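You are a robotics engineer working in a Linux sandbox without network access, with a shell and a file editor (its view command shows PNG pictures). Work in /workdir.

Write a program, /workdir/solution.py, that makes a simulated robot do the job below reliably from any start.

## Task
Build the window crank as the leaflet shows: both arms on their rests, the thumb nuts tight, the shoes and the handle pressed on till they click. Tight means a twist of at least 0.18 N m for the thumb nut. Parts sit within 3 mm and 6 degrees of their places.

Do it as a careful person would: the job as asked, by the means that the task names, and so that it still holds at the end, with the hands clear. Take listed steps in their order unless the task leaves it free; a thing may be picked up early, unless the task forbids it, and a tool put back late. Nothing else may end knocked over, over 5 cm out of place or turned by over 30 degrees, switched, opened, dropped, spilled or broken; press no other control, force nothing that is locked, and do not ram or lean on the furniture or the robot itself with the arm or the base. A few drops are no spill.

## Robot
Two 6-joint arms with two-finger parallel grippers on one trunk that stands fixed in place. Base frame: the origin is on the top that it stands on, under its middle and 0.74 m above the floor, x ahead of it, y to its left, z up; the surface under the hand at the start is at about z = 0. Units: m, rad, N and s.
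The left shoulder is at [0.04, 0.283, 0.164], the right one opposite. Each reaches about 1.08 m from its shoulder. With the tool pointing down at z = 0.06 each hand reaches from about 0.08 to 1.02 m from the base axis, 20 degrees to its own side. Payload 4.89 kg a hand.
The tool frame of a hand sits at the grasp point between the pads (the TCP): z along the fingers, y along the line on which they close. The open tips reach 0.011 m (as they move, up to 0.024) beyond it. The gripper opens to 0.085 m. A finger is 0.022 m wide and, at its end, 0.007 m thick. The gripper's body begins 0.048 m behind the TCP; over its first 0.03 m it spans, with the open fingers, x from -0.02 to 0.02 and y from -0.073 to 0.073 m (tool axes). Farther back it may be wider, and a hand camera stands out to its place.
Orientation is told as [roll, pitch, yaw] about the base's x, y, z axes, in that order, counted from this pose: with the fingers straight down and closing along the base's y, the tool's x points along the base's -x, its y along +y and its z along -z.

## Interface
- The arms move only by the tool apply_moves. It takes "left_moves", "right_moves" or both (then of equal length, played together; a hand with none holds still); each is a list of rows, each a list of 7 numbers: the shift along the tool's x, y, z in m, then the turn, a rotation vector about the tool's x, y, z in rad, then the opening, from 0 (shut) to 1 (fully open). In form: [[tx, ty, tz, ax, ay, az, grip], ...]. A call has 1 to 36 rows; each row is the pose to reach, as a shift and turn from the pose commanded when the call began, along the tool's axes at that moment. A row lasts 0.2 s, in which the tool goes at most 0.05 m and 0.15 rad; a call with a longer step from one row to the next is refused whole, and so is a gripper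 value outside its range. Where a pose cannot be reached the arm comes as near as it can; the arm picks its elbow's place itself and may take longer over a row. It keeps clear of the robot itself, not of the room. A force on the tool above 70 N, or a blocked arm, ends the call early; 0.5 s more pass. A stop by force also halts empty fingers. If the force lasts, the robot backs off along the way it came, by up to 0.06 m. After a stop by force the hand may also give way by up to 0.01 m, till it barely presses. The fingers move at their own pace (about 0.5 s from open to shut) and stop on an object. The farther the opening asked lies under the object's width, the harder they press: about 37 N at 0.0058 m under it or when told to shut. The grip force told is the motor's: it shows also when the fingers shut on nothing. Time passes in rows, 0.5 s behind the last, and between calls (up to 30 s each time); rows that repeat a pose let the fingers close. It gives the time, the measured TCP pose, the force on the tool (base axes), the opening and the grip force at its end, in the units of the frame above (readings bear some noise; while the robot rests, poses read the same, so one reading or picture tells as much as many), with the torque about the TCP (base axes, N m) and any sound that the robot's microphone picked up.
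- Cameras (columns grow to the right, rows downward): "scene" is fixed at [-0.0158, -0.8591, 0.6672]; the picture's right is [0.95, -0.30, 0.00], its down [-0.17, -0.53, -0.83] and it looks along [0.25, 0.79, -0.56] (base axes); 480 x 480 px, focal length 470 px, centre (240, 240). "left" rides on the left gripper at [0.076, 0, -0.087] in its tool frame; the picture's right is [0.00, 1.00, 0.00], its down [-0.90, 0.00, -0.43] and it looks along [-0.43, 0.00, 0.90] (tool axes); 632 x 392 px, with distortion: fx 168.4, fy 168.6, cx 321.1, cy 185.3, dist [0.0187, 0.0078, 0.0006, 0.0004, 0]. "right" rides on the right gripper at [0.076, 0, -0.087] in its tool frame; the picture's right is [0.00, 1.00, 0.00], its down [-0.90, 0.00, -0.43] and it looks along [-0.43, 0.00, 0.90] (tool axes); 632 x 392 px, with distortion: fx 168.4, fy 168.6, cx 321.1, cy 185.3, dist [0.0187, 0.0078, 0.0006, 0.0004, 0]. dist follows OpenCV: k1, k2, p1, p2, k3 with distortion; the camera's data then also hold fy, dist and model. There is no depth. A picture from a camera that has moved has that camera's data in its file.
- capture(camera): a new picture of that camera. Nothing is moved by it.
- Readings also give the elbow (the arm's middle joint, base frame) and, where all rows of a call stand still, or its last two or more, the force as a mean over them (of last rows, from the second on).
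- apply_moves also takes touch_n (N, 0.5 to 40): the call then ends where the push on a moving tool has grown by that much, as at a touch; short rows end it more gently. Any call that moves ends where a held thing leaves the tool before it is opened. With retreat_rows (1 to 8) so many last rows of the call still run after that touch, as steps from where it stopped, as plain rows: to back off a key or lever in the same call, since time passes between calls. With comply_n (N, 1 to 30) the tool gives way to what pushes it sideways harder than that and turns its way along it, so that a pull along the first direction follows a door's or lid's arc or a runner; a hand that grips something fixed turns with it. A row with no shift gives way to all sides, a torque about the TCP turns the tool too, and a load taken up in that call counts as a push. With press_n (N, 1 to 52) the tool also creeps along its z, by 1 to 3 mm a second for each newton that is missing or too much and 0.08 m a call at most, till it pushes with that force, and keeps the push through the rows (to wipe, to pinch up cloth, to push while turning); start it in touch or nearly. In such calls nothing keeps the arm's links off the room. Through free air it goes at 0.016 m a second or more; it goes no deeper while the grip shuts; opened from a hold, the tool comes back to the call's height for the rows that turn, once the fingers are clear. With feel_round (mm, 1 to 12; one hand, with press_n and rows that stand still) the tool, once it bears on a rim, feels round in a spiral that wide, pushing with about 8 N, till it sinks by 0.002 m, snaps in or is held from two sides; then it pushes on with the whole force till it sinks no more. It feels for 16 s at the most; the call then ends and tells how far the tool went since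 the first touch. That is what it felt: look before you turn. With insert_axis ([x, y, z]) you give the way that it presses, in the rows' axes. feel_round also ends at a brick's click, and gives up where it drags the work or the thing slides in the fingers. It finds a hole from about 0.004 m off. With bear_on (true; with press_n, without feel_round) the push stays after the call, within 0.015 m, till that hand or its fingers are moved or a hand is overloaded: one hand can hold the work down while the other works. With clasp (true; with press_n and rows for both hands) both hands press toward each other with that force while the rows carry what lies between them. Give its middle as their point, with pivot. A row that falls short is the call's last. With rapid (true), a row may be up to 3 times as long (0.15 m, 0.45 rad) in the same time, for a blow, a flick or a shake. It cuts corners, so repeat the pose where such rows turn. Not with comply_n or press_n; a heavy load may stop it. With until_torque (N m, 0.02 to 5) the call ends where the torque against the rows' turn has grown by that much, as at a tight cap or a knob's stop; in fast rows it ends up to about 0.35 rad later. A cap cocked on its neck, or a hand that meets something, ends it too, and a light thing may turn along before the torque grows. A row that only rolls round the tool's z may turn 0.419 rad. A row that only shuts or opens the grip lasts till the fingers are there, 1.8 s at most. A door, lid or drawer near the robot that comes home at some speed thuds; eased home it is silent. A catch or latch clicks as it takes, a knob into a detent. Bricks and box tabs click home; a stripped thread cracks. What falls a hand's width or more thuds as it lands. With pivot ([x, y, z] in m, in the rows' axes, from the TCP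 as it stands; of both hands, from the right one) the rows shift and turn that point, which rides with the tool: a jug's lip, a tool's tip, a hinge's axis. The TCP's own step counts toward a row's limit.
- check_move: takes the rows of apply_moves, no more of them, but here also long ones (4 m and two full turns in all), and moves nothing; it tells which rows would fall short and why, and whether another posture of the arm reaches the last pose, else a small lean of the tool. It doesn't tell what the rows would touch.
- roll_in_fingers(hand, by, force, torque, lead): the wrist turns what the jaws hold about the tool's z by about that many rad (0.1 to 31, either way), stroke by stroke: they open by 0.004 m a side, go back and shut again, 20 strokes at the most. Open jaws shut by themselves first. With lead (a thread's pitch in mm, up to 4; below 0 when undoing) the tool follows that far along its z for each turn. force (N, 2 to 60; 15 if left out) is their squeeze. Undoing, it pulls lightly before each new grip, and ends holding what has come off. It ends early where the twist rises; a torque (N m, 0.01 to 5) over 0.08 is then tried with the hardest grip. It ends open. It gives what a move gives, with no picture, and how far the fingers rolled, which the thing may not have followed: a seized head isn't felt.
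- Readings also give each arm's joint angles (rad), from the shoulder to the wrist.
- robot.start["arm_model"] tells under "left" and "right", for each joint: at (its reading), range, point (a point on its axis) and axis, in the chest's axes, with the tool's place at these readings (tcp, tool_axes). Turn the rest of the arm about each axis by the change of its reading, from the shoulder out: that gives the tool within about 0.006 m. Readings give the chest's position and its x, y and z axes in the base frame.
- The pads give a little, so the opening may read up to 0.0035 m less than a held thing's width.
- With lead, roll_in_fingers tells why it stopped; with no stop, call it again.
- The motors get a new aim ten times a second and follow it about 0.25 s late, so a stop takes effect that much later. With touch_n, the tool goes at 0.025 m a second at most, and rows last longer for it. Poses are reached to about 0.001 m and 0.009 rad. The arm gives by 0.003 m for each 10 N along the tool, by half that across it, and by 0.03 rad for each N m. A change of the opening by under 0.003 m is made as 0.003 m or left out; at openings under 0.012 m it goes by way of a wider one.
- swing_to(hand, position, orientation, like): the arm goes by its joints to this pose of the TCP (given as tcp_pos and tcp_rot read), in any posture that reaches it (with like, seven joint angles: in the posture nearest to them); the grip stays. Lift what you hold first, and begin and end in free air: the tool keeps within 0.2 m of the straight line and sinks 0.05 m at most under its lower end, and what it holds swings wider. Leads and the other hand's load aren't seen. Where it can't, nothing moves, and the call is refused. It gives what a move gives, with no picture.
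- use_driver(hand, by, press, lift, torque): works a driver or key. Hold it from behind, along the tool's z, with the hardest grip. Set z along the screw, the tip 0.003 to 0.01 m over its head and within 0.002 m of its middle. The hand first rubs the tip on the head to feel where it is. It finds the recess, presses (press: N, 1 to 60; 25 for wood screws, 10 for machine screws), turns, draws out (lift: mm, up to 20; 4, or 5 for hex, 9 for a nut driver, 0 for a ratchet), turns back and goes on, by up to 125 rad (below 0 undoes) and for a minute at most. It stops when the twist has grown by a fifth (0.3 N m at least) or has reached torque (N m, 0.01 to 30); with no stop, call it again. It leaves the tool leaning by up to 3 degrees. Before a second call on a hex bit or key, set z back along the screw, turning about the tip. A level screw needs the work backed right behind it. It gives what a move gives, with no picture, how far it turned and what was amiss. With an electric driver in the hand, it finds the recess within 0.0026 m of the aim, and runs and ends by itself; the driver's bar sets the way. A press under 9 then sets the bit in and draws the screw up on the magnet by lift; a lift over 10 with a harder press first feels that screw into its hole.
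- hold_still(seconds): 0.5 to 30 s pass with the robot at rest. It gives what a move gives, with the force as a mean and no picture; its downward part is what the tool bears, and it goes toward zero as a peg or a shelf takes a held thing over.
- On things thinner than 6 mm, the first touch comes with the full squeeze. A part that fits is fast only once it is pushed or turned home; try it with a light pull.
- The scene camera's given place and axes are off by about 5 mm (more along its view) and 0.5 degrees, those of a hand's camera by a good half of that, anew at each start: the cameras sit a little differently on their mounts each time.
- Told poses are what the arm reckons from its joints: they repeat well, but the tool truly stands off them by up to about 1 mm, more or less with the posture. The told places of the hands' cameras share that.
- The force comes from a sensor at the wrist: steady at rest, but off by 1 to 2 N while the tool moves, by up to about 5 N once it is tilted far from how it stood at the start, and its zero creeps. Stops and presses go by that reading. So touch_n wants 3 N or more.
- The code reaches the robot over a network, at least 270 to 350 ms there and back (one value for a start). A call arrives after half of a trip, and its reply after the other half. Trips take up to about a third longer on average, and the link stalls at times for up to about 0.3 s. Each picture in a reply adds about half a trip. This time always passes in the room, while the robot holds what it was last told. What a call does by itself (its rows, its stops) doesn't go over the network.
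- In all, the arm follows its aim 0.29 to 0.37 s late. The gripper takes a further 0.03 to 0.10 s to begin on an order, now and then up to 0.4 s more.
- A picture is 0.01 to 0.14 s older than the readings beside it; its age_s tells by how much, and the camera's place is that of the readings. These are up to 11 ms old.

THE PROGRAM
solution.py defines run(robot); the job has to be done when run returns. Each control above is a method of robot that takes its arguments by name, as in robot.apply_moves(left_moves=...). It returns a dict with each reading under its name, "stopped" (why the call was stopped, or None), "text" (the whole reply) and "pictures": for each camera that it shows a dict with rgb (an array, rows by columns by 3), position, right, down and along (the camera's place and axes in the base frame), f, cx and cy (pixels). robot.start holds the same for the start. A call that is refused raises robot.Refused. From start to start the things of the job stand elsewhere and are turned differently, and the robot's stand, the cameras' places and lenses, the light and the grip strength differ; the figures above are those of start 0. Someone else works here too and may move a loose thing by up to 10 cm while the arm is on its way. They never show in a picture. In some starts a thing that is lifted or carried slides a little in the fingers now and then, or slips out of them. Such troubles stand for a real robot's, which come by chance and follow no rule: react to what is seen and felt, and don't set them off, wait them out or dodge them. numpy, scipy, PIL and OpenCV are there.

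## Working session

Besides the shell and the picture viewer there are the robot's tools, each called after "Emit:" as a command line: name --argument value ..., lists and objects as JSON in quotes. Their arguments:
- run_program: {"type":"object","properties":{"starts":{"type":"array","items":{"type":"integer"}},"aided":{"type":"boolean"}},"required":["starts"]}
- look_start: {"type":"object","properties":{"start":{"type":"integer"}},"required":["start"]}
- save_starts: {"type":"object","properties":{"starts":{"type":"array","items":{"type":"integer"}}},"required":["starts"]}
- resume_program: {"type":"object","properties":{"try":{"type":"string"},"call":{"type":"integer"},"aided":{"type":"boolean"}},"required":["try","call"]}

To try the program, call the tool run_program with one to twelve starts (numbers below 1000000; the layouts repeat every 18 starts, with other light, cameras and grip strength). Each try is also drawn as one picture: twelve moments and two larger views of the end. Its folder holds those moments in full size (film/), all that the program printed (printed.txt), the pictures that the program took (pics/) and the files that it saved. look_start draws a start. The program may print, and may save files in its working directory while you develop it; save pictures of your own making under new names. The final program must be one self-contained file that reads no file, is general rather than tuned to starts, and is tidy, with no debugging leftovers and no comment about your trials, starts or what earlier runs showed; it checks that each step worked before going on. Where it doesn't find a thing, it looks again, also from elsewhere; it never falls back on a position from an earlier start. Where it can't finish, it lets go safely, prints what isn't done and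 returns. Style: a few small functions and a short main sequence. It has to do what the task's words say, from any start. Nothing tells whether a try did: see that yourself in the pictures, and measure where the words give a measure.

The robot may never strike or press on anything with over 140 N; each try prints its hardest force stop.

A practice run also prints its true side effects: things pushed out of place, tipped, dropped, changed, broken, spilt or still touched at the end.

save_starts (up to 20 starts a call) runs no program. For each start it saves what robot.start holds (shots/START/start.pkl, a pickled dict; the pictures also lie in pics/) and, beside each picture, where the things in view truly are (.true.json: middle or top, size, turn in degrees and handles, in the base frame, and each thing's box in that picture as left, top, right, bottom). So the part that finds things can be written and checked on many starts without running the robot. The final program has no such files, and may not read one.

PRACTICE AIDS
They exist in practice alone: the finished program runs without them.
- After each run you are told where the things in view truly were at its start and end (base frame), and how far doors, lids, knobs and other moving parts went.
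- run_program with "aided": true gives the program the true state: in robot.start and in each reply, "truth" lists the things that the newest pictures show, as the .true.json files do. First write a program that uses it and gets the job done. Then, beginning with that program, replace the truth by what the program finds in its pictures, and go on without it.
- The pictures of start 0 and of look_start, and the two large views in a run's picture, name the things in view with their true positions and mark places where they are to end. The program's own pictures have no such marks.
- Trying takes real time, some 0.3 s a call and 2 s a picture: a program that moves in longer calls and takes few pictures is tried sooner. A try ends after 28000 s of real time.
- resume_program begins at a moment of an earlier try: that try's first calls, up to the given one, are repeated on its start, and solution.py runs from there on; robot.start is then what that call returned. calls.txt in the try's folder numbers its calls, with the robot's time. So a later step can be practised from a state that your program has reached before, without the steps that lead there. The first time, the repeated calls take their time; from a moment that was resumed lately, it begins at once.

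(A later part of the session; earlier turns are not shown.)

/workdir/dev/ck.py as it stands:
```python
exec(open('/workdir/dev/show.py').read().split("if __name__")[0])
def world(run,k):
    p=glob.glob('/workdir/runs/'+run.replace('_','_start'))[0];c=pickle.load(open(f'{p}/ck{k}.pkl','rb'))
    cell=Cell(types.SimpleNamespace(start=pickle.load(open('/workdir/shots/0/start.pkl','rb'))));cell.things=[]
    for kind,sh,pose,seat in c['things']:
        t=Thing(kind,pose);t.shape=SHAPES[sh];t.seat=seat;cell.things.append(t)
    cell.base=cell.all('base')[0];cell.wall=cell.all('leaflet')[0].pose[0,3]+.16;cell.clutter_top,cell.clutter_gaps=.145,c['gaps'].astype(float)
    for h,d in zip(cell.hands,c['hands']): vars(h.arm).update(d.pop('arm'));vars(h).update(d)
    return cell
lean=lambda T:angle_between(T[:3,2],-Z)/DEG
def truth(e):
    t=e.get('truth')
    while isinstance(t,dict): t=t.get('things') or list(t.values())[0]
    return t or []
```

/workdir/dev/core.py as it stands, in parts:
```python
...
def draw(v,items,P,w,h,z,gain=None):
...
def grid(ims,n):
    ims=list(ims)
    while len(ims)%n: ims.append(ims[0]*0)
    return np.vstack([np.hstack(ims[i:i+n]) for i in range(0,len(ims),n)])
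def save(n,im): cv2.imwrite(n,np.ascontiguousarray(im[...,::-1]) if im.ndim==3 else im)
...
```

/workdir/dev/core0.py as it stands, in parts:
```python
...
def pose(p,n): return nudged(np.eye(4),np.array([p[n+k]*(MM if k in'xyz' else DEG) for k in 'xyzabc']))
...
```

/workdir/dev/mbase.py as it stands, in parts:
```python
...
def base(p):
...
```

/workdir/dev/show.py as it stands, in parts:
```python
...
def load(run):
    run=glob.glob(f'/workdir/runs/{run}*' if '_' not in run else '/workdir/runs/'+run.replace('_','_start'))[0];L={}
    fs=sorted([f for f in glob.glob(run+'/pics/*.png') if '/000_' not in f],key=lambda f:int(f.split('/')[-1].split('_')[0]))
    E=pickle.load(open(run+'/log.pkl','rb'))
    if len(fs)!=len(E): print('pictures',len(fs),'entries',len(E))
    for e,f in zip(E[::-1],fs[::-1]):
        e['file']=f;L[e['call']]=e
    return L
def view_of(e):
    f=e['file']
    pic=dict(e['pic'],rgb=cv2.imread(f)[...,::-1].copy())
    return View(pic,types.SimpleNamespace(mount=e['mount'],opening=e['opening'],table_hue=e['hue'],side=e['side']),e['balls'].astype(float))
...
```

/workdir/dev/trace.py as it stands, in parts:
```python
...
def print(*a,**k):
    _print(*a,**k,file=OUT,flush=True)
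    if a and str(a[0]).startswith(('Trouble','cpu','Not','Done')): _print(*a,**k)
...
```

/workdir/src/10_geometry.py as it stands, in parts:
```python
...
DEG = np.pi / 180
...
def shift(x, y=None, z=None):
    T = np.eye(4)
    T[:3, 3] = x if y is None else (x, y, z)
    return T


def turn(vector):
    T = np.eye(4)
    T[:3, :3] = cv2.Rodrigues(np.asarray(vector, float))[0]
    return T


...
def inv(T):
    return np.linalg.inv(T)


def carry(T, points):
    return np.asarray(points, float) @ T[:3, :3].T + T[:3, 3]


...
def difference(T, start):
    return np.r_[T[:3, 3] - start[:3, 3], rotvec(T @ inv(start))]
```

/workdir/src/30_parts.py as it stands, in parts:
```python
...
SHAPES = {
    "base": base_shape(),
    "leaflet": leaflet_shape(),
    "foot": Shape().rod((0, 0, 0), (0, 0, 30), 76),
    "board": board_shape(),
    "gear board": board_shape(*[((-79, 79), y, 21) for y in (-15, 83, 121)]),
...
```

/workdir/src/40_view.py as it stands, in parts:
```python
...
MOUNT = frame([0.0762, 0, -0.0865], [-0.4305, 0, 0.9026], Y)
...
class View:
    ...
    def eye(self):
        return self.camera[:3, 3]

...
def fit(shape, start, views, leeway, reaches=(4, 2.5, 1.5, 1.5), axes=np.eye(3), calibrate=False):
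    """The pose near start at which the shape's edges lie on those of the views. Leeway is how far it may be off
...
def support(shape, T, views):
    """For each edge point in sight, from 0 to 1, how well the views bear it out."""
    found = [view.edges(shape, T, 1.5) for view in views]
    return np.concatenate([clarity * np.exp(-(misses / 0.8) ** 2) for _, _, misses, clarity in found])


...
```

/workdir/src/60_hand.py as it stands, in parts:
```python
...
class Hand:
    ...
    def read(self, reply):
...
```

```bash
cd /workdir; ./tr 029_80 2 40 200; echo; ./tr 029_87 11 60 200
```

```text
== step 2 at call 84
bushing
 #90 inspect bushing True [186.8 326.3 14.7] tilt180 2s ERR[-0.2 -0.7 -0.3] t0/180
 plan bushing 1s right cost0.6 lean0/0 goal[220. 172.1 6.5] tilt0
 #96 refit bushing d[0.6 0.3 0.2] r[0. 0. 0.] s0.67 ERR[ 0.3 -0.4 0 ] t0/0
 #100 refit bushing held d[-0.3 0.2 0. ] r[ 0. 0. -0.] s0.34 ERR[0.2 0.4 0. ] t1/0
 #101 picked o22.1
 #113 inspect bushing True [219.9 172.4 5.7] tilt180 3s ERR[-0.1 -0.6 -0.3] t0/180
 plan bushing 0s left cost0.6 lean0/0 goal[329.4 53.7 89.4] tilt0
 #120 refit bushing d[-0.1 -0.7 0. ] r[0 0 -0.] s0.74 ERR[-0.2 -1.3 -0.2] t0/0
 #124 refit bushing held d[-0.4 -1.3 0. ] r[ 0.1 0 0. ] s0.46 ERR[0 -0.7 0.3] t0/0
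 #125 picked o21.2
 #128 refit base d[0 -0.1 0.2] r[0 0 -0.] s0.56 ERR[-0.1 -1. -0.1] t0/0
 #128 HOLD bushing x0 d[ 0.2 -0.1 0.4] r[ 0. -3.1 0. ] ev19>28 ERR[-1. -0.7 0.3] t0/3 0s
 entered 39.7
 short 14.7
 #138 refit base d[0. 0.1 0. ] r[0 0 0.] s0.56 ERR[-0.1 -0.9 0 ] t0/0
 sits bushing [0 0.1 -1.5] [-0.2 -0.4 0. ] 0.72
== step 3 at call 138
bushing
 #144 inspect bushing False [168. 406. 12.] tilt0 1s ERR[-1. 0. 1.] t90/0
 #157 inspect bushing False [168. 406. 12.] tilt0 1s ERR[-1. 0. 1.] t90/0
 #169 inspect bushing False [168. 406. 12.] tilt0 1s ERR[-1. 0. 1.] t90/0
 #181 inspect bushing False [168. 406. 12.] tilt0 1s ERR[-1. 0. 1.] t90/0
 #193 inspect bushing False [168. 406. 12.] tilt0 1s ERR[-1. 0. 1.] t90/0
Trouble: no bushing could be made out from close by
 #226 inspect bushing False [172. 406. 12.] tilt0 1s ERR[3. 0. 1.] t90/0
 #238 inspect bushing False [168. 406. 12.] tilt0 1s ERR[-1. 0. 1.] t90/0
 #250 inspect bushing False [168. 406. 12.] tilt0 1s ERR[-1. 0. 1.] t90/0
 #262 inspect bushing False [168. 406. 12.] tilt0 2s ERR[-1. 0. 1.] t90/0
 #274 inspect bushing False [168. 406. 12.] tilt0 1s ERR[-1. 0. 1.] t90/0
Trouble: no bushing could be made out from close by
 #307 inspect bushing False [172. 406. 12.] tilt0 1s ERR[3. 0. 1.] t90/0
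 #319 inspect bushing False [168. 406. 12.] tilt0 1s ERR[-1. 0. 1.] t90/0
 #331 inspect bushing False [168. 406. 12.] tilt0 1s ERR[-1. 0. 1.] t90/0
 #340 check right hand would fall short: row 36 (row 36: the arm would meet the robot's body; short by 0.018 m and 0.0 rad; no clear posture reaches the last pose
 #343 check right hand would fall short: row 36 (row 36: the arm would meet the robot's body; short by 0.018 m and 0.0 rad; no clear posture reaches the last pose
 #348 inspect bushing False [168. 406. 12.] tilt0 2s ERR[-1. 0. 1.] t90/0
 #365 inspect bushing False [168.6 405.9 10. ] tilt87 4s ERR[-0.4 -0.1 -1. ] t90/87
Trouble: no bushing could be made out from close by

== step 11 at call 464
shoe on
 #475 inspect shoe True [218.3 179.6 16.7] tilt0 2s ERR[-0.7 -0.4 0.5] t0/0
 plan shoe 1s right cost0.5 lean0/0 goal[283.2 85.4 88.9] tilt0
 #479 refit shoe d[-0.1 -0.2 0.2] r[ 0. 0 0.] s0.74 ERR[-0.8 -0.5 0.7] t0/0
 #483 refit shoe held d[0.3 0.3 0. ] r[0 0.2 0 ] s0.38 ERR[ 1. 0.9 -0.7] t0/0
 #484 picked o18.0
 #487 refit base d[-0.6 -1.1 -0.1] r[0 0. 0.7] s0.51 ERR[ 0.3 0.1 -0.1] t0/0
 #487 HOLD shoe x0 d[-0.1 0. 0.3] r[0 -0.8 0. ] ev9>11 ERR[ 1. 0.6 -0.6] t0/1 0s
 #487 refit arm held d[-0.2 0.8 0.2] r[0 0. 0.5] s0.53 ERR[ 1.5 -0.4 0. ] t0/0
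 #493 apply r {t5} p[280.8 81.4 119.5] f[0.4 0.8 0.5] o18.0 r12 touch
 #494 apply r {p8, f4} p[281.4 80.3 112.2] f[-0.5 0.6 1.5] o18.0 went: [0.0004, -0.0006, -0.0072] | r2 SANK
 entered 1.6
 #497 refit base d[-0.1 -0.3 0. ] r[0 0. 0.] s0.54 ERR[ 0.2 -0.1 -0.1] t0/0
 sits shoe [1. 0.2 1.2] [0 -0.4 0 ] 0.60
== step 12 at call 497
shoe clicked
 -1.5:7:0.0 -1.2:13:0.0 #505 apply r {} p[280.2 81.4 118.6] f[-1.6 -1.7 23.6] o0.0 heard: snap
 -0.2:24:0.0
== step 13 at call 507
shoe on
 #518 inspect shoe True [124. 173.3 11.2] tilt40 3s ERR[-0.9 -0.8 0 ] t38/40
 plan shoe 0s right cost1.9 lean11/30 goal[370. 380.8 9.5] tilt0
 #523 refit shoe d[-0.2 -0.2 0.1] r[0. 0. 0.7] s0.59 ERR[-1.1 -0.9 0. ] t38/40
 #527 refit shoe held d[-0.2 0.6 0 ] r[0 -0.1 0.3] s0.21 ERR[-1.1 1.7 -0.2] t38/40
 #528 picked o18.0
 #540 inspect shoe True [370.3 380.3 7. ] tilt0 1s ERR[-0.7 -0.7 -0.3] t0/0
 plan shoe 1s left cost0.5 lean0/0 goal[ 363.4 -221.4 89.1] tilt0
 #547 refit shoe d[1.1 4.5 0.4] r[ 0. 0. -0.] s0.60 ERR[0.4 3.8 0.1] t0/0
 #551 refit shoe held d[-0.1 1.4 0 ] r[0 0. 0.] s0.38 ERR[-1.7 1.4 -0.1] t1/0
 #552 picked o18.0
 #555 refit base d[ 3.6 -2. 0.4] r[0 0. 0.] s0.64 ERR[ 3.7 -0.2 0.2] t0/0
 #555 HOLD shoe x-1 d[-0.7 0.3 -0.5] r[-0.1 1.7 0. ] ev-5>5 ERR[-2.6 1.7 0 ] t1/2 0s
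 #555 refit arm held d[0. 0.5 0.1] r[ 0. 0 -0.2] s0.60 ERR[-1.1 3.7 0.2] t0/0
 #561 apply l {t5} p[ 364.5 -222.9 118.7] f[ 0. -0.9 0.4] o18.0 r11 touch
 #562 apply l {p8, f4} p[ 367.3 -223.9 111.1] f[ 1. -0.7 1.7] o18.0 went: [0.0027, -0.0013, 0.0002] | r2 SANK
 entered 1.7
 #565 refit base d[ 0.2 0.1 0 ] r[ 0. 0. -0.2] s0.63 ERR[ 3.9 -0.1 0.1] t0/0
 sits shoe [-1.7 3.3 2.2] [ 0.4 -0.3 0 ] 0.53
 #569 refit base d[ 0.5 -0.3 0. ] r[ 0. 0 -0.6] s0.28 ERR[ 4.4 -0.4 0.1] t0/0
 sits shoe [-3.8 -1.4 5.7] [ 0.7 -1.1 0 ] 0.39
 #572 refit base d[-1.2 -3.3 0 ] r[ 0. 0 0.4] s0.18 ERR[ 3.2 -3.7 0.1] t0/0
Trouble: the base is no longer where it was
 #580 refit base d[-1.2 -0.1 -0.1] r[ 0. 0 0.] s0.55 ERR[-1.1 -5. 0.1] t0/0
 sits shoe [-0.1 4.8 2.4] [ 0.4 -0.7 0. ] 0.55
 #583 refit base d[ 1.1 -0.9 0 ] r[0. 0. 0.1] s0.13 ERR[ 0. -5.9 0.1] t0/0
 #586 inspect shoe False [ 361.9 -228.3 91.5] tilt0 0s ERR[-4.1 -6.3 1.2] t0/0
 #645 check left hand would fall short: row 35 (row 35: joint 6 at its end (1 is at the shoulder); short by 0.001 m and 0.262 rad; another posture of the arm reac
 #648 check left hand would fall short: row 35 (row 35: joint 6 at its end (1 is at the shoulder); short by 0.001 m and 0.262 rad; another posture of the arm reac
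 #651 check left hand would fall short: row 35 (row 35: joint 6 at its end (1 is at the shoulder); short by 0.001 m and 0.262 rad; another posture of the arm reac
 #654 check left hand would fall short: row 35 (row 35: joint 6 at its end (1 is at the shoulder); short by 0.001 m and 0.262 rad; another posture of the arm reac
Trouble: no loose shoe was found
 #672 refit base d[-0.1 -0.3 0. ] r[0. 0. 0.1] s0.64 ERR[ 3.7 0.8 -0.2] t0/0
 sits shoe [-1.3 3.2 2.5] [ 0.1 -0.3 0. ] 0.59
 #675 refit base d[-0.4 -1.1 -0.1] r[ 0. 0 0.5] s0.11 ERR[ 3.3 -0.4 -0.2] t0/0
 #678 inspect shoe False [ 366.9 -222.5 91.2] tilt0 0s ERR[ 0.9 -0.5 0.9] t0/0
Trouble: no loose shoe was found
 #749 refit base d[-0.9 0.3 0. ] r[ 0. 0. -0.1] s0.62 ERR[-1.7 -0.5 0 ] t0/0
 sits shoe [-1.3 5.4 3.4] [ 0.3 -0.2 0. ] 0.57
 #752 refit base d[0.4 0.4 0. ] r[0. 0. 0.1] s0.53 ERR[-1.3 -0.1 0. ] t0/0
```

```bash
cd /workdir && grep -h "cal " runs/029_*/trace.txt | cut -c1-120; cat > /tmp/m.py <<'E'
exec(open('/workdir/dev/ck.py').read())
for p in sorted(glob.glob('/workdir/runs/02[5-9]_*/ck1.pkl')):
    c=pickle.load(open(p,'rb'))
    print(p.split('/')[-2],*[f"{difference(inv(MOUNT)@h['mount'],np.eye(4))[:3]*1e3} {difference(inv(MOUNT)@h['mount'],np.eye(4))[3:]/DEG}" for h in c['hands']])
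E
./py /tmp/m.py; grep -E "ERR" runs/029_start87/trace.txt | cut -c1-130 | head -70
```

```text
 cal left skew[0. 0. 0.] base[350.2 -76.8   0.3] yaw-85.9
 cal right skew[-1.1  0.9  0.3] base[350.2 -76.8   0.3] yaw-85.9
 cal left skew[ 0.  0. -0.] base[329.   22.1   0. ] yaw-90.9
 cal right skew[-0.8  0.1 -0.1] base[329.   22.1   0. ] yaw-90.9
 cal left skew[ 0. -0.  0.] base[371.6 -83.9  -0.1] yaw-91.2
 cal right skew[-1.2 -0.4  0. ] base[371.6 -83.9  -0.1] yaw-91.2
 cal left skew[ 0.  0. -0.] base[386.7 -66.3  -0.1] yaw-87.5
 cal right skew[-0.8 -0.8  0.4] base[386.7 -66.3  -0.1] yaw-87.5
 cal left skew[ 0.  0. -0.] base[417.1  30.6  -0.1] yaw-88.9
 cal right skew[ 0.3 -0.   0.2] base[417.1  30.6  -0.1] yaw-88.9
 cal left skew[-0.  0.  0.] base[ 297.  -339.3    0.1] yaw-93.3
 cal right skew[-1.1 -0.6 -0.1] base[ 297.  -339.3    0.1] yaw-93.3
 cal left skew[ 0.  0. -0.] base[394.5  29.7   0.3] yaw-80.9
 cal right skew[-0.3  1.5  0.1] base[394.5  29.7   0.3] yaw-80.9
 cal left skew[0. 0. 0.] base[321.2 -68.4   0. ] yaw-75.0
 cal right skew[ 2.8 -0.7  0.1] base[321.2 -68.4   0. ] yaw-75.0
 cal left skew[ 0.  0. -0.] base[363.8 -18.9  -0.2] yaw-93.2
 cal right skew[0.8 0.4 0. ] base[363.8 -18.9  -0.2] yaw-93.2
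 cal left skew[-0.  0.  0.] base[336.4  15.6   0.5] yaw-115.1
 cal right skew[ 0.4  0.2 -0.1] base[336.4  15.6   0.5] yaw-115.1
025_start60 [-3.6 -0.1 -3.6] [ 0.5 -0.4  0.1] [-3.5  1.6  0.1] [ 0.3  0.2 -0.2]
025_start61 [-0.7  1.2 -2. ] [ 0.  -0.2  0.2] [-2.5 -0.3  2.4] [ 0.1  0.  -0.2]
025_start62 [0.6 2.4 4.5] [-0.   0.1  0.3] [-1.7  0.9 -5.7] [ 0.4  0.1 -0.3]
025_start63 [ 0.2  2.1 -3.2] [ 0.3 -0.2  0.1] [ 0.2  0.4 -4.3] [ 0.1  0.1 -0. ]
025_start64 [-0.2 -3.4 -3.7] [ 0.3 -0.1  0.3] [-2.   0.8 -1.3] [ 0.1  0.1 -0.3]
025_start65 [ 2.3 -1.9 -1.6] [ 0.4 -0.3 -0.2] [ 2.  -2.8  1.1] [-0.   0.3 -0.1]
025_start66 [ 0.1  1.1 -6.5] [0.1 0.1 0.3] [ 2.1 -0.8  1.5] [-0.  -0.   0.1]
025_start68 [-0.9  1.1  8.5] [ 0.2 -0.1  0.3] [-1.1 -0.5 -0.1] [ 0.1  0.2 -0.1]
025_start69 [-2.2  2.   0.8] [ 0.2 -0.1 -0.3] [ 3.1 -1.3  0.8] [-0.   0.4 -0.2]
025_start70 [-0.8  0.9 -2.7] [ 0.5 -0.3  0.3] [-2.9  0.3  1.3] [ 0.2  0.1 -0.4]
029_start79 [3.7 1.2 1.1] [ 0.3 -0.1  0.2] [ 0.1 -0.5 -0.9] [ 0.  -0.1 -0.3]
029_start80 [ 2.4 -3.8  0.4] [0.  0.1 0.3] [ 0.5 -2.8 -1.7] [-0.1  0.4 -0.3]
029_start82 [ 0.7 -2.8 -3. ] [ 0.2 -0.2  0.1] [ 0.4 -0.1  0.6] [ 0.3  0.3 -0.2]
029_start83 [1.7 1.8 3.2] [ 0.3 -0.1  0.6] [ 0.3 -0.6 -1.7] [-0.   0.  -0.2]
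029_start84 [-1.9  0.1 -3.2] [0.  0.  0.2] [-1.8  4.1  7.5] [-0.1  0.1 -0.3]
029_start85 [2.8 0.9 1.1] [ 0.3 -0.2 -0. ] [0.1 0.1 2.4] [ 0.   0.1 -0.1]
029_start86 [-1.9  1.6  1.7] [-0.2 -0.4  0. ] [ 0.2 -0.1  7.9] [-0.1  0.3 -0.2]
029_start87 [ 0.8 -1.2  2.9] [ 0.5 -0.4 -0.2] [-0.4  0.2  0.6] [ 0.2 -0.1 -0.3]
029_start88 [ 1.4 -1.6 -4.6] [-0.  -0.2  0.3] [-1.7  3.8 -2.2] [ 0.1  0.2 -0.2]
029_start89 [-0.3 -2.7  5.4] [ 0.1  0.1 -0. ] [2.4 1.9 0.7] [ 0.3  0.1 -0.3]
 #75 inspect worm True [ 372.5 -331.7   24.6] tilt0 3s ERR[ 2.3  2.4 -0.4] t90/0
  #79 refit worm d[-2.   1.6  0. ] r[-0.   0.   0.7] s0.16 ERR[ 0.4  3.7 -0.4] t90/0
  #83 refit worm held d[-0.4 -0.4 -0. ] r[-0.  -0.1 -2.1] s0.20 ERR[-0.1  0.5  0.4] t90/0
  #87 refit base d[-1.5 -1.9 -0.1] r[ 0.  -0.  -0.1] s0.49 ERR[-2.3  0.8 -0.2] t0/0
  #87 HOLD worm x51 d[ 0.3 -0.1  3.8] r[ 0.  -0.1 -1.1] ev-37>-20 ERR[ 0.7 -0.3  4.5] t90/0 1s
  #98 refit base d[ 0.4 -1.3  0. ] r[-0.   0.   0.1] s0.53 ERR[-1.9 -0.5 -0.2] t0/0
  #102 refit base d[ 0.8 -0.1  0.1] r[-0.  -0.   0.7] s0.15 ERR[-1.1 -0.6 -0.1] t0/0
  #110 refit base d[0.8 0.8 0.1] r[0.  0.  0.1] s0.66 ERR[ 3.6 -2.9  0. ] t0/0
 #116 inspect bushing True [125.5 245.3   5.9] tilt0 2s ERR[ 4.5 -1.7 -0.1] t0/0
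  #122 refit bushing d[ 1.9  1.2 -0.1] r[ 0.  0. -0.] s0.25 ERR[ 6.4 -0.5 -0.1] t0/0
 #138 inspect bushing True [120.3 245.8   5.7] tilt0 2s ERR[-0.7 -1.2 -0.3] t0/0
  #142 refit bushing d[-0.1 -0.3  0.2] r[-0.  0. -0.] s0.62 ERR[-0.8 -1.5 -0.1] t0/0
  #146 refit bushing held d[-0.1 -0.2 -0. ] r[-0.  -0.3  0.1] s0.33 ERR[-0.6  0.5  0.3] t0/0
  #150 refit base d[0.2 0.2 0.2] r[-0.  -0.   0.1] s0.49 ERR[-1.  -0.6  0.2] t0/0
  #150 HOLD bushing x4 d[-0.   0.   0.6] r[ 0.   2.3 -0. ] ev10>17 ERR[ 0.8  0.4 -0.1] t0/2 0s
  #160 refit base d[ 0.1 -0.1  0.2] r[-0. -0.  0.] s0.48 ERR[-0.9 -0.7  0.4] t0/0
 #167 inspect bushing True [215.3 331.5   6. ] tilt180 2s ERR[-0.7 -0.5 -0. ] t0/180
  #171 refit bushing d[ 0.  -0.4  0.1] r[ 0.  0. -0.] s0.71 ERR[-0.6 -0.9  0.1] t0/0
  #175 refit bushing held d[-0.4  0.7  0. ] r[-0.  -0.1 -0. ] s0.48 ERR[ 0.6  1.3 -0.1] t0/0
  #179 refit base d[-0.2  0.4 -0.2] r[-0.  -0.  -0.1] s0.50 ERR[-1.  -0.3  0.2] t0/0
  #179 HOLD bushing x-0 d[ 0.2 -0.4  0.7] r[ 0.1  0.9 -0. ] ev-8>-3 ERR[ 0.4 -0.  -0. ] t0/1 0s
  #189 refit base d[ 0.3  0.2 -0.1] r[ 0. -0. -0.] s0.49 ERR[-0.7 -0.1  0.1] t0/0
  #193 refit base d[-0.1 -0.5  0.1] r[-0. -0.  0.] s0.62 ERR[-0.8 -0.6  0.1] t0/0
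 #199 inspect arm True [379.3 179.4  20.2] tilt0 2s ERR[ 0.8 -0.8 -0.8] t0/0
  #203 refit arm d[-0.6  0.2 -0.1] r[ 0. -0.  0.] s0.79 ERR[ 0.2 -0.6 -0.9] t0/0
  #207 refit arm held d[ 0.1  0.1 -0. ] r[-0.   0.1  0. ] s0.66 ERR[0.3 0.7 0.9] t0/0
  #211 refit base d[0.1 0.  0. ] r[-0. -0.  0.] s0.67 ERR[-0.7 -0.6  0.1] t0/0
  #211 HOLD arm x52 d[ 0.9  0.4 -1.4] r[-0.1  0.4 -0.1] ev26>49 ERR[1.7 1.2 0.1] t1/0 1s
  #221 refit base d[ 0.4  0.2 -0.1] r[-0.  -0.  -0.1] s0.64 ERR[-0.3 -0.4  0. ] t0/0
 #228 inspect arm False [379.5 272.   21. ] tilt0 1s ERR[1. 2. 0.] t0/0
 #237 inspect arm True [379.3 269.7  20.4] tilt0 2s ERR[ 0.8 -0.5 -0.6] t0/0
  #241 refit arm d[-0.6 -0.3 -0.2] r[ 0.  -0.1  0.1] s0.85 ERR[ 0.3 -0.8 -0.8] t0/0
  #245 refit arm held d[-0.  0. -0.] r[-0.   0.1  0. ] s0.69 ERR[0.2 0.8 0.9] t0/0
  #250 refit base d[-0.2 -1.6  0.2] r[ 0. -0. -0.] s0.66 ERR[-0.4 -2.   0.2] t0/0
  #250 HOLD arm x52 d[ 0.9 -0.2 -0. ] r[0.  1.9 0. ] ev21>31 ERR[ 1.4 -0.5  1.4] t0/2 1s
  #260 refit base d[-0.1 -0.1 -0.1] r[0.  0.  0.1] s0.62 ERR[-0.6 -2.   0.1] t0/0
 #268 inspect cover True [ 260.1 -330.3    8.8] tilt0 3s ERR[ 4.1 -0.3 -0.2] t0/0
  #272 refit cover d[-0.7 -2.5 -0.5] r[0. 0. 0.] s0.82 ERR[ 3.4 -2.7 -0.7] t0/0
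  #276 refit cover held d[ 0.1  0.2 -0. ] r[ 0.1 -0.1 -0.7] s0.34 ERR[-2.7 -0.2  0.7] t0/0
  #280 refit base d[ 1.4 -1.6 -0. ] r[0.  0.  0.9] s0.14 ERR[ 0.7 -0.7 -0. ] t0/0
  #282 HOLD cover x-3 d[-1.4  1.4  1.8] r[  0.7 -10.    0. ] ev-25>4 ERR[-4.4  1.4  2.4] t0/10 1s
 #297 inspect cover True [ 262.1 -331.7    8.7] tilt0 3s ERR[ 3.1 -3.7 -0.3] t0/0
  #301 refit cover d[ 0.5 -0.3 -0.6] r[ 0. -0. -0.] s0.78 ERR[ 3.5 -4.  -0.9] t0/0
  #305 refit cover held d[ 0.2 -0.4 -0. ] r[ 0.1 -0.2 -0.2] s0.29 ERR[-2.8 -0.7  0.8] t0/0
  #309 refit base d[ 0.3 -0.2 -0. ] r[ 0.   0.  -0.1] s0.68 ERR[ 4.2 -1.1 -0.1] t0/0
  #309 HOLD cover x-3 d[-1.4  0.8  6.8] r[ 0.2 -7.  -0.1] ev-30>5 ERR[-5.   0.1  7.8] t0/7 1s
  #320 refit base d[ 0.5 -0.3 -0.1] r[0. 0. 0.] s0.69 ERR[ 4.7 -1.5 -0.2] t0/0
 #327 inspect nut True [ 440.8 -361.5   11.3] tilt0 2s ERR[ 0.8  3.5 -0.8] t0/0
  #334 refit nut d[-2.  -3.2  0.2] r[-0. -0. -0.] s0.57 ERR[-1.2  0.3 -0.6] t0/0
  #338 refit nut held d[-0.3  0.1  0. ] r[0.1 0.1 0. ] s0.39 ERR[0.9 0.4 0.6] t0/0
  #342 refit base d[ 0.4  2.  -0.2] r[ 0.   0.  -0.3] s0.11 ERR[ 5.2 -2.5 -0.3] t0/0
  #344 HOLD nut x-1 d[-0.4  0.2  0.5] r[ 0.1  1.2 -0. ] ev30>42 ERR[0.8 0.3 1. ] t1/1 0s
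 #359 inspect nut True [ 438.  -364.9   11.8] tilt0 2s ERR[-1.   0.1 -0.3] t0/0
  #363 refit nut d[-0.4  0.2  0.1] r[-0. -0. -0.] s0.59 ERR[-1.4  0.3 -0.2] t0/0
  #367 refit nut held d[-0.3  0.6  0. ] r[0.1 0.2 0. ] s0.47 ERR[1.1 0.9 0.2] t1/0
  #371 refit base d[0.3 0.2 0.4] r[-0. -0. -0.] s0.48 ERR[-0.5 -0.4  0.2] t0/0
  #371 HOLD nut x-1 d[-0.7  0.2  0.5] r[0.  1.4 0. ] ev14>34 ERR[0.5 0.5 0.1] t1/2 0s
  #383 refit base d[-0.7 -0.  -0.1] r[-0.   0.   0.2] s0.50 ERR[-1.2 -0.4  0.1] t0/0
 #392 inspect nut True [ 255.  -415.    20.2] tilt0 3s ERR[-4.   1.  -0.9] t0/0
  #399 refit nut d[ 3.8 -0.3 -0.3] r[ 0. -0.  0.] s0.66 ERR[-0.2  0.6 -1.2] t0/0
  #403 refit nut held d[-0.   0.4  0. ] r[-0.1 -0.2 -0.2] s0.50 ERR[-0.3  1.   1.2] t0/0
 #416 inspect nut True [ 339.8 -548.5   11.7] tilt0 2s ERR[-1.2  0.5 -0.4] t0/0
  #420 refit nut d[ 0.2  0.1 -0.2] r[-0. -0. -0.] s0.66 ERR[-1.   0.7 -0.6] t0/0
  #424 refit nut held d[-0.5  0.3  0. ] r[ 0.  -0.1 -0. ] s0.57 ERR[0.7 0.  0.6] t0/0
  #428 refit base d[-0.1 -0.1  0. ] r[-0. -0. -0.] s0.52 ERR[-1.3 -0.4  0.1] t0/0
  #428 HOLD nut x-1 d[-0.1 -0.   0.4] r[-0.1  0.7  0. ] ev28>31 ERR[0.  0.5 0.4] t0/1 0s
  #440 refit base d[ 1.2  0.6 -0.1] r[ 0.   0.  -0.8] s0.41 ERR[ 0.9  0.2 -0. ] t0/0
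 #475 inspect shoe True [218.3 179.6  16.7] tilt0 2s ERR[-0.7 -0.4  0.5] t0/0
  #479 refit shoe d[-0.1 -0.2  0.2] r[ 0. -0.  0.] s0.74 ERR[-0.8 -0.5  0.7] t0/0
  #483 refit shoe held d[0.3 0.3 0. ] r[-0.   0.2 -0. ] s0.38 ERR[ 1.   0.9 -0.7] t0/0
```

```bash
cd /workdir && cat dev/core.py | head -40; cat > /tmp/m.py <<'E'
exec(open('/workdir/dev/ck.py').read())
L=load('029_87')
for c in sorted(L)[:22]:
    e=L[c];print(c,e['side'],e['pose'][:3,3]*1e3,f"lean{lean(e['pose']):.0f}",f"yaw{np.arctan2(-e['pose'][1,0],-e['pose'][0,0])/DEG:.0f}",e['file'].split('/')[-1])
E
./py /tmp/m.py; head -12 runs/029_start87/trace.txt | cut -c1-200
```

```text
import os,gc,glob,pickle,sys,time,types
for f in sorted(glob.glob('/workdir/src/*.py')): exec(compile(open(f).read(),f,'exec'))
NAMES={'crank operator base':'base','gear parts board':'gear board','worm parts board':'worm board','worm shaft':'worm','gear arm':'arm','gear cover':'cover','crank handle':'handle','slide shoe':'shoe','thumb nut':'nut','bushing':'bushing','leaflet':'leaflet'}
def data(s,cal=True):
    gc.collect()
    d=pickle.load(open(glob.glob(f'/workdir/runs/00[78]_start{s}/data.pkl')[0],'rb'))
    H={k:types.SimpleNamespace(side=k,mount=MOUNT.copy(),arm=Arm(d['start'],k),table_hue=None) for k in('left','right')}
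    for e in d['log']:
        h=H[e['side']];h.opening=e['opening']
        if h.table_hue is None: h.table_hue=table_hue(e['pic']['rgb'])
        B=[]
        for g,q in zip(H.values(),e['angles']): B+=g.arm.chain(q)[1:3 if g is h else 4]
        e['v']=View(e['pic'],h,np.concatenate(B)+[0,0,0,.012])
    d['H']=H;d['get']=lambda k:[t for t in d['truth'] if NAMES.get(t['name'])==k]
    d['views']=lambda tag,side=None:[e['v'] for e in d['log'] if e['tag']==tag and side in(None,e['side'])]
    b=d['get']('base')[0];d['B']=shift(*b['centre'][:2],0)@turn(b['yaw']*DEG*Z)
    if cal:
        for k,h in H.items(): h.base=fit(SHAPES['base'],d['B'],d['views']('cal',k),(5,5,.5,.1,.1,2),(6,4,3,2,1.5,1.5),calibrate=True)
    return d
def draw(v,items,P,w,h,z,gain=None):
    rgb=v.picture['rgb'];gain=gain or min(2,110/np.median(rgb[:200]))
    u0=np.round(v.project(np.array(P,float))-[w/2,h/2]);M=np.array([[1/z,0,u0[0]],[0,1/z,u0[1]]])
    im=np.clip(cv2.warpAffine(rgb,M,(int(w*z),int(h*z)),flags=cv2.INTER_CUBIC|cv2.WARP_INVERSE_MAP)*float(gain),0,255).astype(np.uint8)
    for sh,T in items:
        Q=v.edges(sh,T,1.5)[0]
        for q in (v.project(Q)-u0)*z:
            if abs(q).max()<5000: cv2.circle(im,(int(q[0]*8),int(q[1]*8)),6,(255,0,255),-1,16,3)
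    return im[::-1,::-1].copy()
def grid(ims,n):
    ims=list(ims)
    while len(ims)%n: ims.append(ims[0]*0)
    return np.vstack([np.hstack(ims[i:i+n]) for i in range(0,len(ims),n)])
def save(n,im): cv2.imwrite(n,np.ascontiguousarray(im[...,::-1]) if im.ndim==3 else im)
np.set_printoptions(suppress=True,linewidth=170,precision=2)
5 left [361.5  99.9 330. ] lean12 yaw0 006_left.png
8 left [362.3 379.9 330.1] lean12 yaw0 009_left.png
11 left [361.6 660.2 329.7] lean12 yaw-0 013_left.png
16 right [361.7 -99.7 329.8] lean12 yaw-0 019_right.png
19 right [ 361.7 -380.5  330.3] lean12 yaw-0 022_right.png
22 right [ 362.8 -660.   330.2] lean12 yaw-0 026_right.png
29 left [ 255.3 -190.8  161.5] lean40 yaw20 035_left.png
32 left [347.4 -45.1 187.9] lean0 yaw40 038_left.png
35 left [306.3 -78.5 152.7] lean0 yaw-140 042_left.png
38 left [323.5 -67.5 156.5] lean20 yaw-60 046_left.png
41 left [322.1 -65.2 156.9] lean20 yaw120 050_left.png
46 right [346.4 -47.6 188.8] lean0 yaw40 056_right.png
49 right [311.5 -85.5 152.1] lean0 yaw-120 061_right.png
52 right [321.6 -69.3 156.7] lean20 yaw-40 064_right.png
55 right [320.7 -67.4 157. ] lean20 yaw120 069_right.png
58 left [391.6 231.3 190.3] lean0 yaw0 073_left.png
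61 left [251.1 230.6 190.3] lean0 yaw0 076_left.png
64 right [ 385.  -381.2  190. ] lean0 yaw0 080_right.png
69 left [ 244.7 -381.   190.8] lean0 yaw0 086_left.png
72 left [ 394.6 -334.5  126.6] lean0 yaw0 090_left.png
75 left [ 352.5 -336.4  133.1] lean20 yaw-120 094_left.png
79 left [ 321.6 -334.7   76.6] lean0 yaw-177 098_left.png
looking over the bench
 cal left skew[0. 0. 0.] base[321.2 -68.4   0. ] yaw-75.0
 cal right skew[ 2.8 -0.7  0.1] base[321.2 -68.4   0. ] yaw-75.0
 #61 notice 8s arm[324 272] arm[324 184] bus[218 336] bus[122 250] sho[126 176] sho[222 182]
 #69 notice 5s arm[324 272] arm[324 184] bus[218 336] bus[122 250] sho[126 176] sho[222 182] cov[ 256 -330] wor[ 354 -334] han[ 170 -384] nut[ 254 -418] nut[ 436 -364]
== step 1 at call 69
worm
 #75 inspect worm True [ 372.5 -331.7   24.6] tilt0 3s ERR[ 2.3  2.4 -0.4] t90/0
  plan worm 0s left cost-0.0 lean0/0 goal[321.2 -68.3  80. ] tilt0
  #79 refit worm d[-2.   1.6  0. ] r[-0.   0.   0.7] s0.16 ERR[ 0.4  3.7 -0.4] t90/0
  #83 refit worm held d[-0.4 -0.4 -0. ] r[-0.  -0.1 -2.1] s0.20 ERR[-0.1  0.5  0.4] t90/0
  #84 picked o9.6
```

```bash
cd /workdir && cat > /tmp/m.py <<'E'
exec(open('/workdir/dev/ck.py').read())
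L=load('029_87');cell=world('029_87',1);sh=SHAPES['base']
b=[t for t in truth(L[32]) if 'base' in t['name']][0];B=shift(*b['centre'][:2],0)@turn(b['yaw']*DEG*Z)
if B[:3,0]@cell.base.pose[:3,0]<0: B=B@turn(np.pi*Z)
print(B[:3,3]*1e3,b['yaw'])
ims=[]
for cs,h in(((32,35,38,41),cell.hands[0]),((46,49,52,55),cell.hands[1])):
    vs=[view_of(L[c]) for c in cs]
    for v in vs: v.hand=vs[0].hand
    H=vs[0].hand;H.mount=h.mount;T=cell.base.pose@h.skew
    print('run',[f"{support(sh,T,[v]).mean():.2f}" for v in vs],difference(inv(MOUNT)@H.mount,np.eye(4))*[1e3,1e3,1e3,57,57,57],difference(T,B)*[1e3,1e3,1e3,57,57,57])
    if h.side=='left': ims+=[draw(v,[(sh,T)],carry(v.camera,[-.03,.06,1]),632,392,1) for v in vs]
    for k in range(3):
        T=fit(sh,T,vs,(5,5,.5,.1,.1,2),(6,4,3,2,1.5,1.5),calibrate=True)
        print('again',[f"{support(sh,T,[v]).mean():.2f}" for v in vs],difference(inv(MOUNT)@H.mount,np.eye(4))*[1e3,1e3,1e3,57,57,57],difference(T,B)*[1e3,1e3,1e3,57,57,57])
    H.mount=MOUNT
    T=fit(sh,B,vs,(5,5,.5,.1,.1,2),(6,4,3,2,1.5,1.5),calibrate=True)
    print('true',[f"{support(sh,T,[v]).mean():.2f}" for v in vs],difference(inv(MOUNT)@H.mount,np.eye(4))*[1e3,1e3,1e3,57,57,57],difference(T,B)*[1e3,1e3,1e3,57,57,57])
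save('/tmp/a.png',grid(ims,2))
E
./py /tmp/m.py
```

```text
[322. -71.   0.] -75.0
run ['0.60', '0.36', '0.19', '0.23'] [ 0.8 -1.2  2.9  0.5 -0.4 -0.2] [-0.8  2.6  0.  -0.1 -0.   0. ]
again ['0.52', '0.35', '0.18', '0.26'] [ 2.1 -1.4  3.9  0.6 -0.9 -0.7] [-0.2  1.2 -0.1 -0.2 -0.1  0.5]
again ['0.61', '0.57', '0.55', '0.63'] [-3.9 -3.6  2.3  0.3 -0.1 -0.3] [ 0.2 -0.7 -0.1 -0.1 -0.   0.2]
again ['0.61', '0.57', '0.56', '0.63'] [-3.9 -3.6  2.3  0.3 -0.1 -0.2] [ 0.2 -0.7 -0.1 -0.1 -0.   0.1]
true ['0.61', '0.58', '0.56', '0.63'] [-3.9 -3.5  2.2  0.3 -0.1 -0.2] [ 0.2 -0.6 -0.  -0.   0.   0.1]
run ['0.54', '0.54', '0.42', '0.59'] [-0.4  0.2  0.6  0.2 -0.1 -0.3] [-0.7 -0.3  0.2 -0.  -0.   0.1]
again ['0.54', '0.54', '0.42', '0.59'] [-0.3  0.2  0.7  0.2 -0.1 -0.3] [-0.7 -0.3  0.1 -0.1 -0.   0.1]
again ['0.54', '0.54', '0.42', '0.59'] [-0.3  0.2  0.7  0.2 -0.1 -0.3] [-0.8 -0.3  0.1 -0.1  0.   0.1]
again ['0.54', '0.54', '0.42', '0.59'] [-0.3  0.1  0.7  0.2 -0.1 -0.3] [-0.8 -0.4  0.  -0.1  0.   0.1]
true ['0.54', '0.54', '0.42', '0.59'] [-0.4  0.1  0.8  0.2 -0.1 -0.3] [-0.8 -0.3  0.  -0.   0.   0.1]
```

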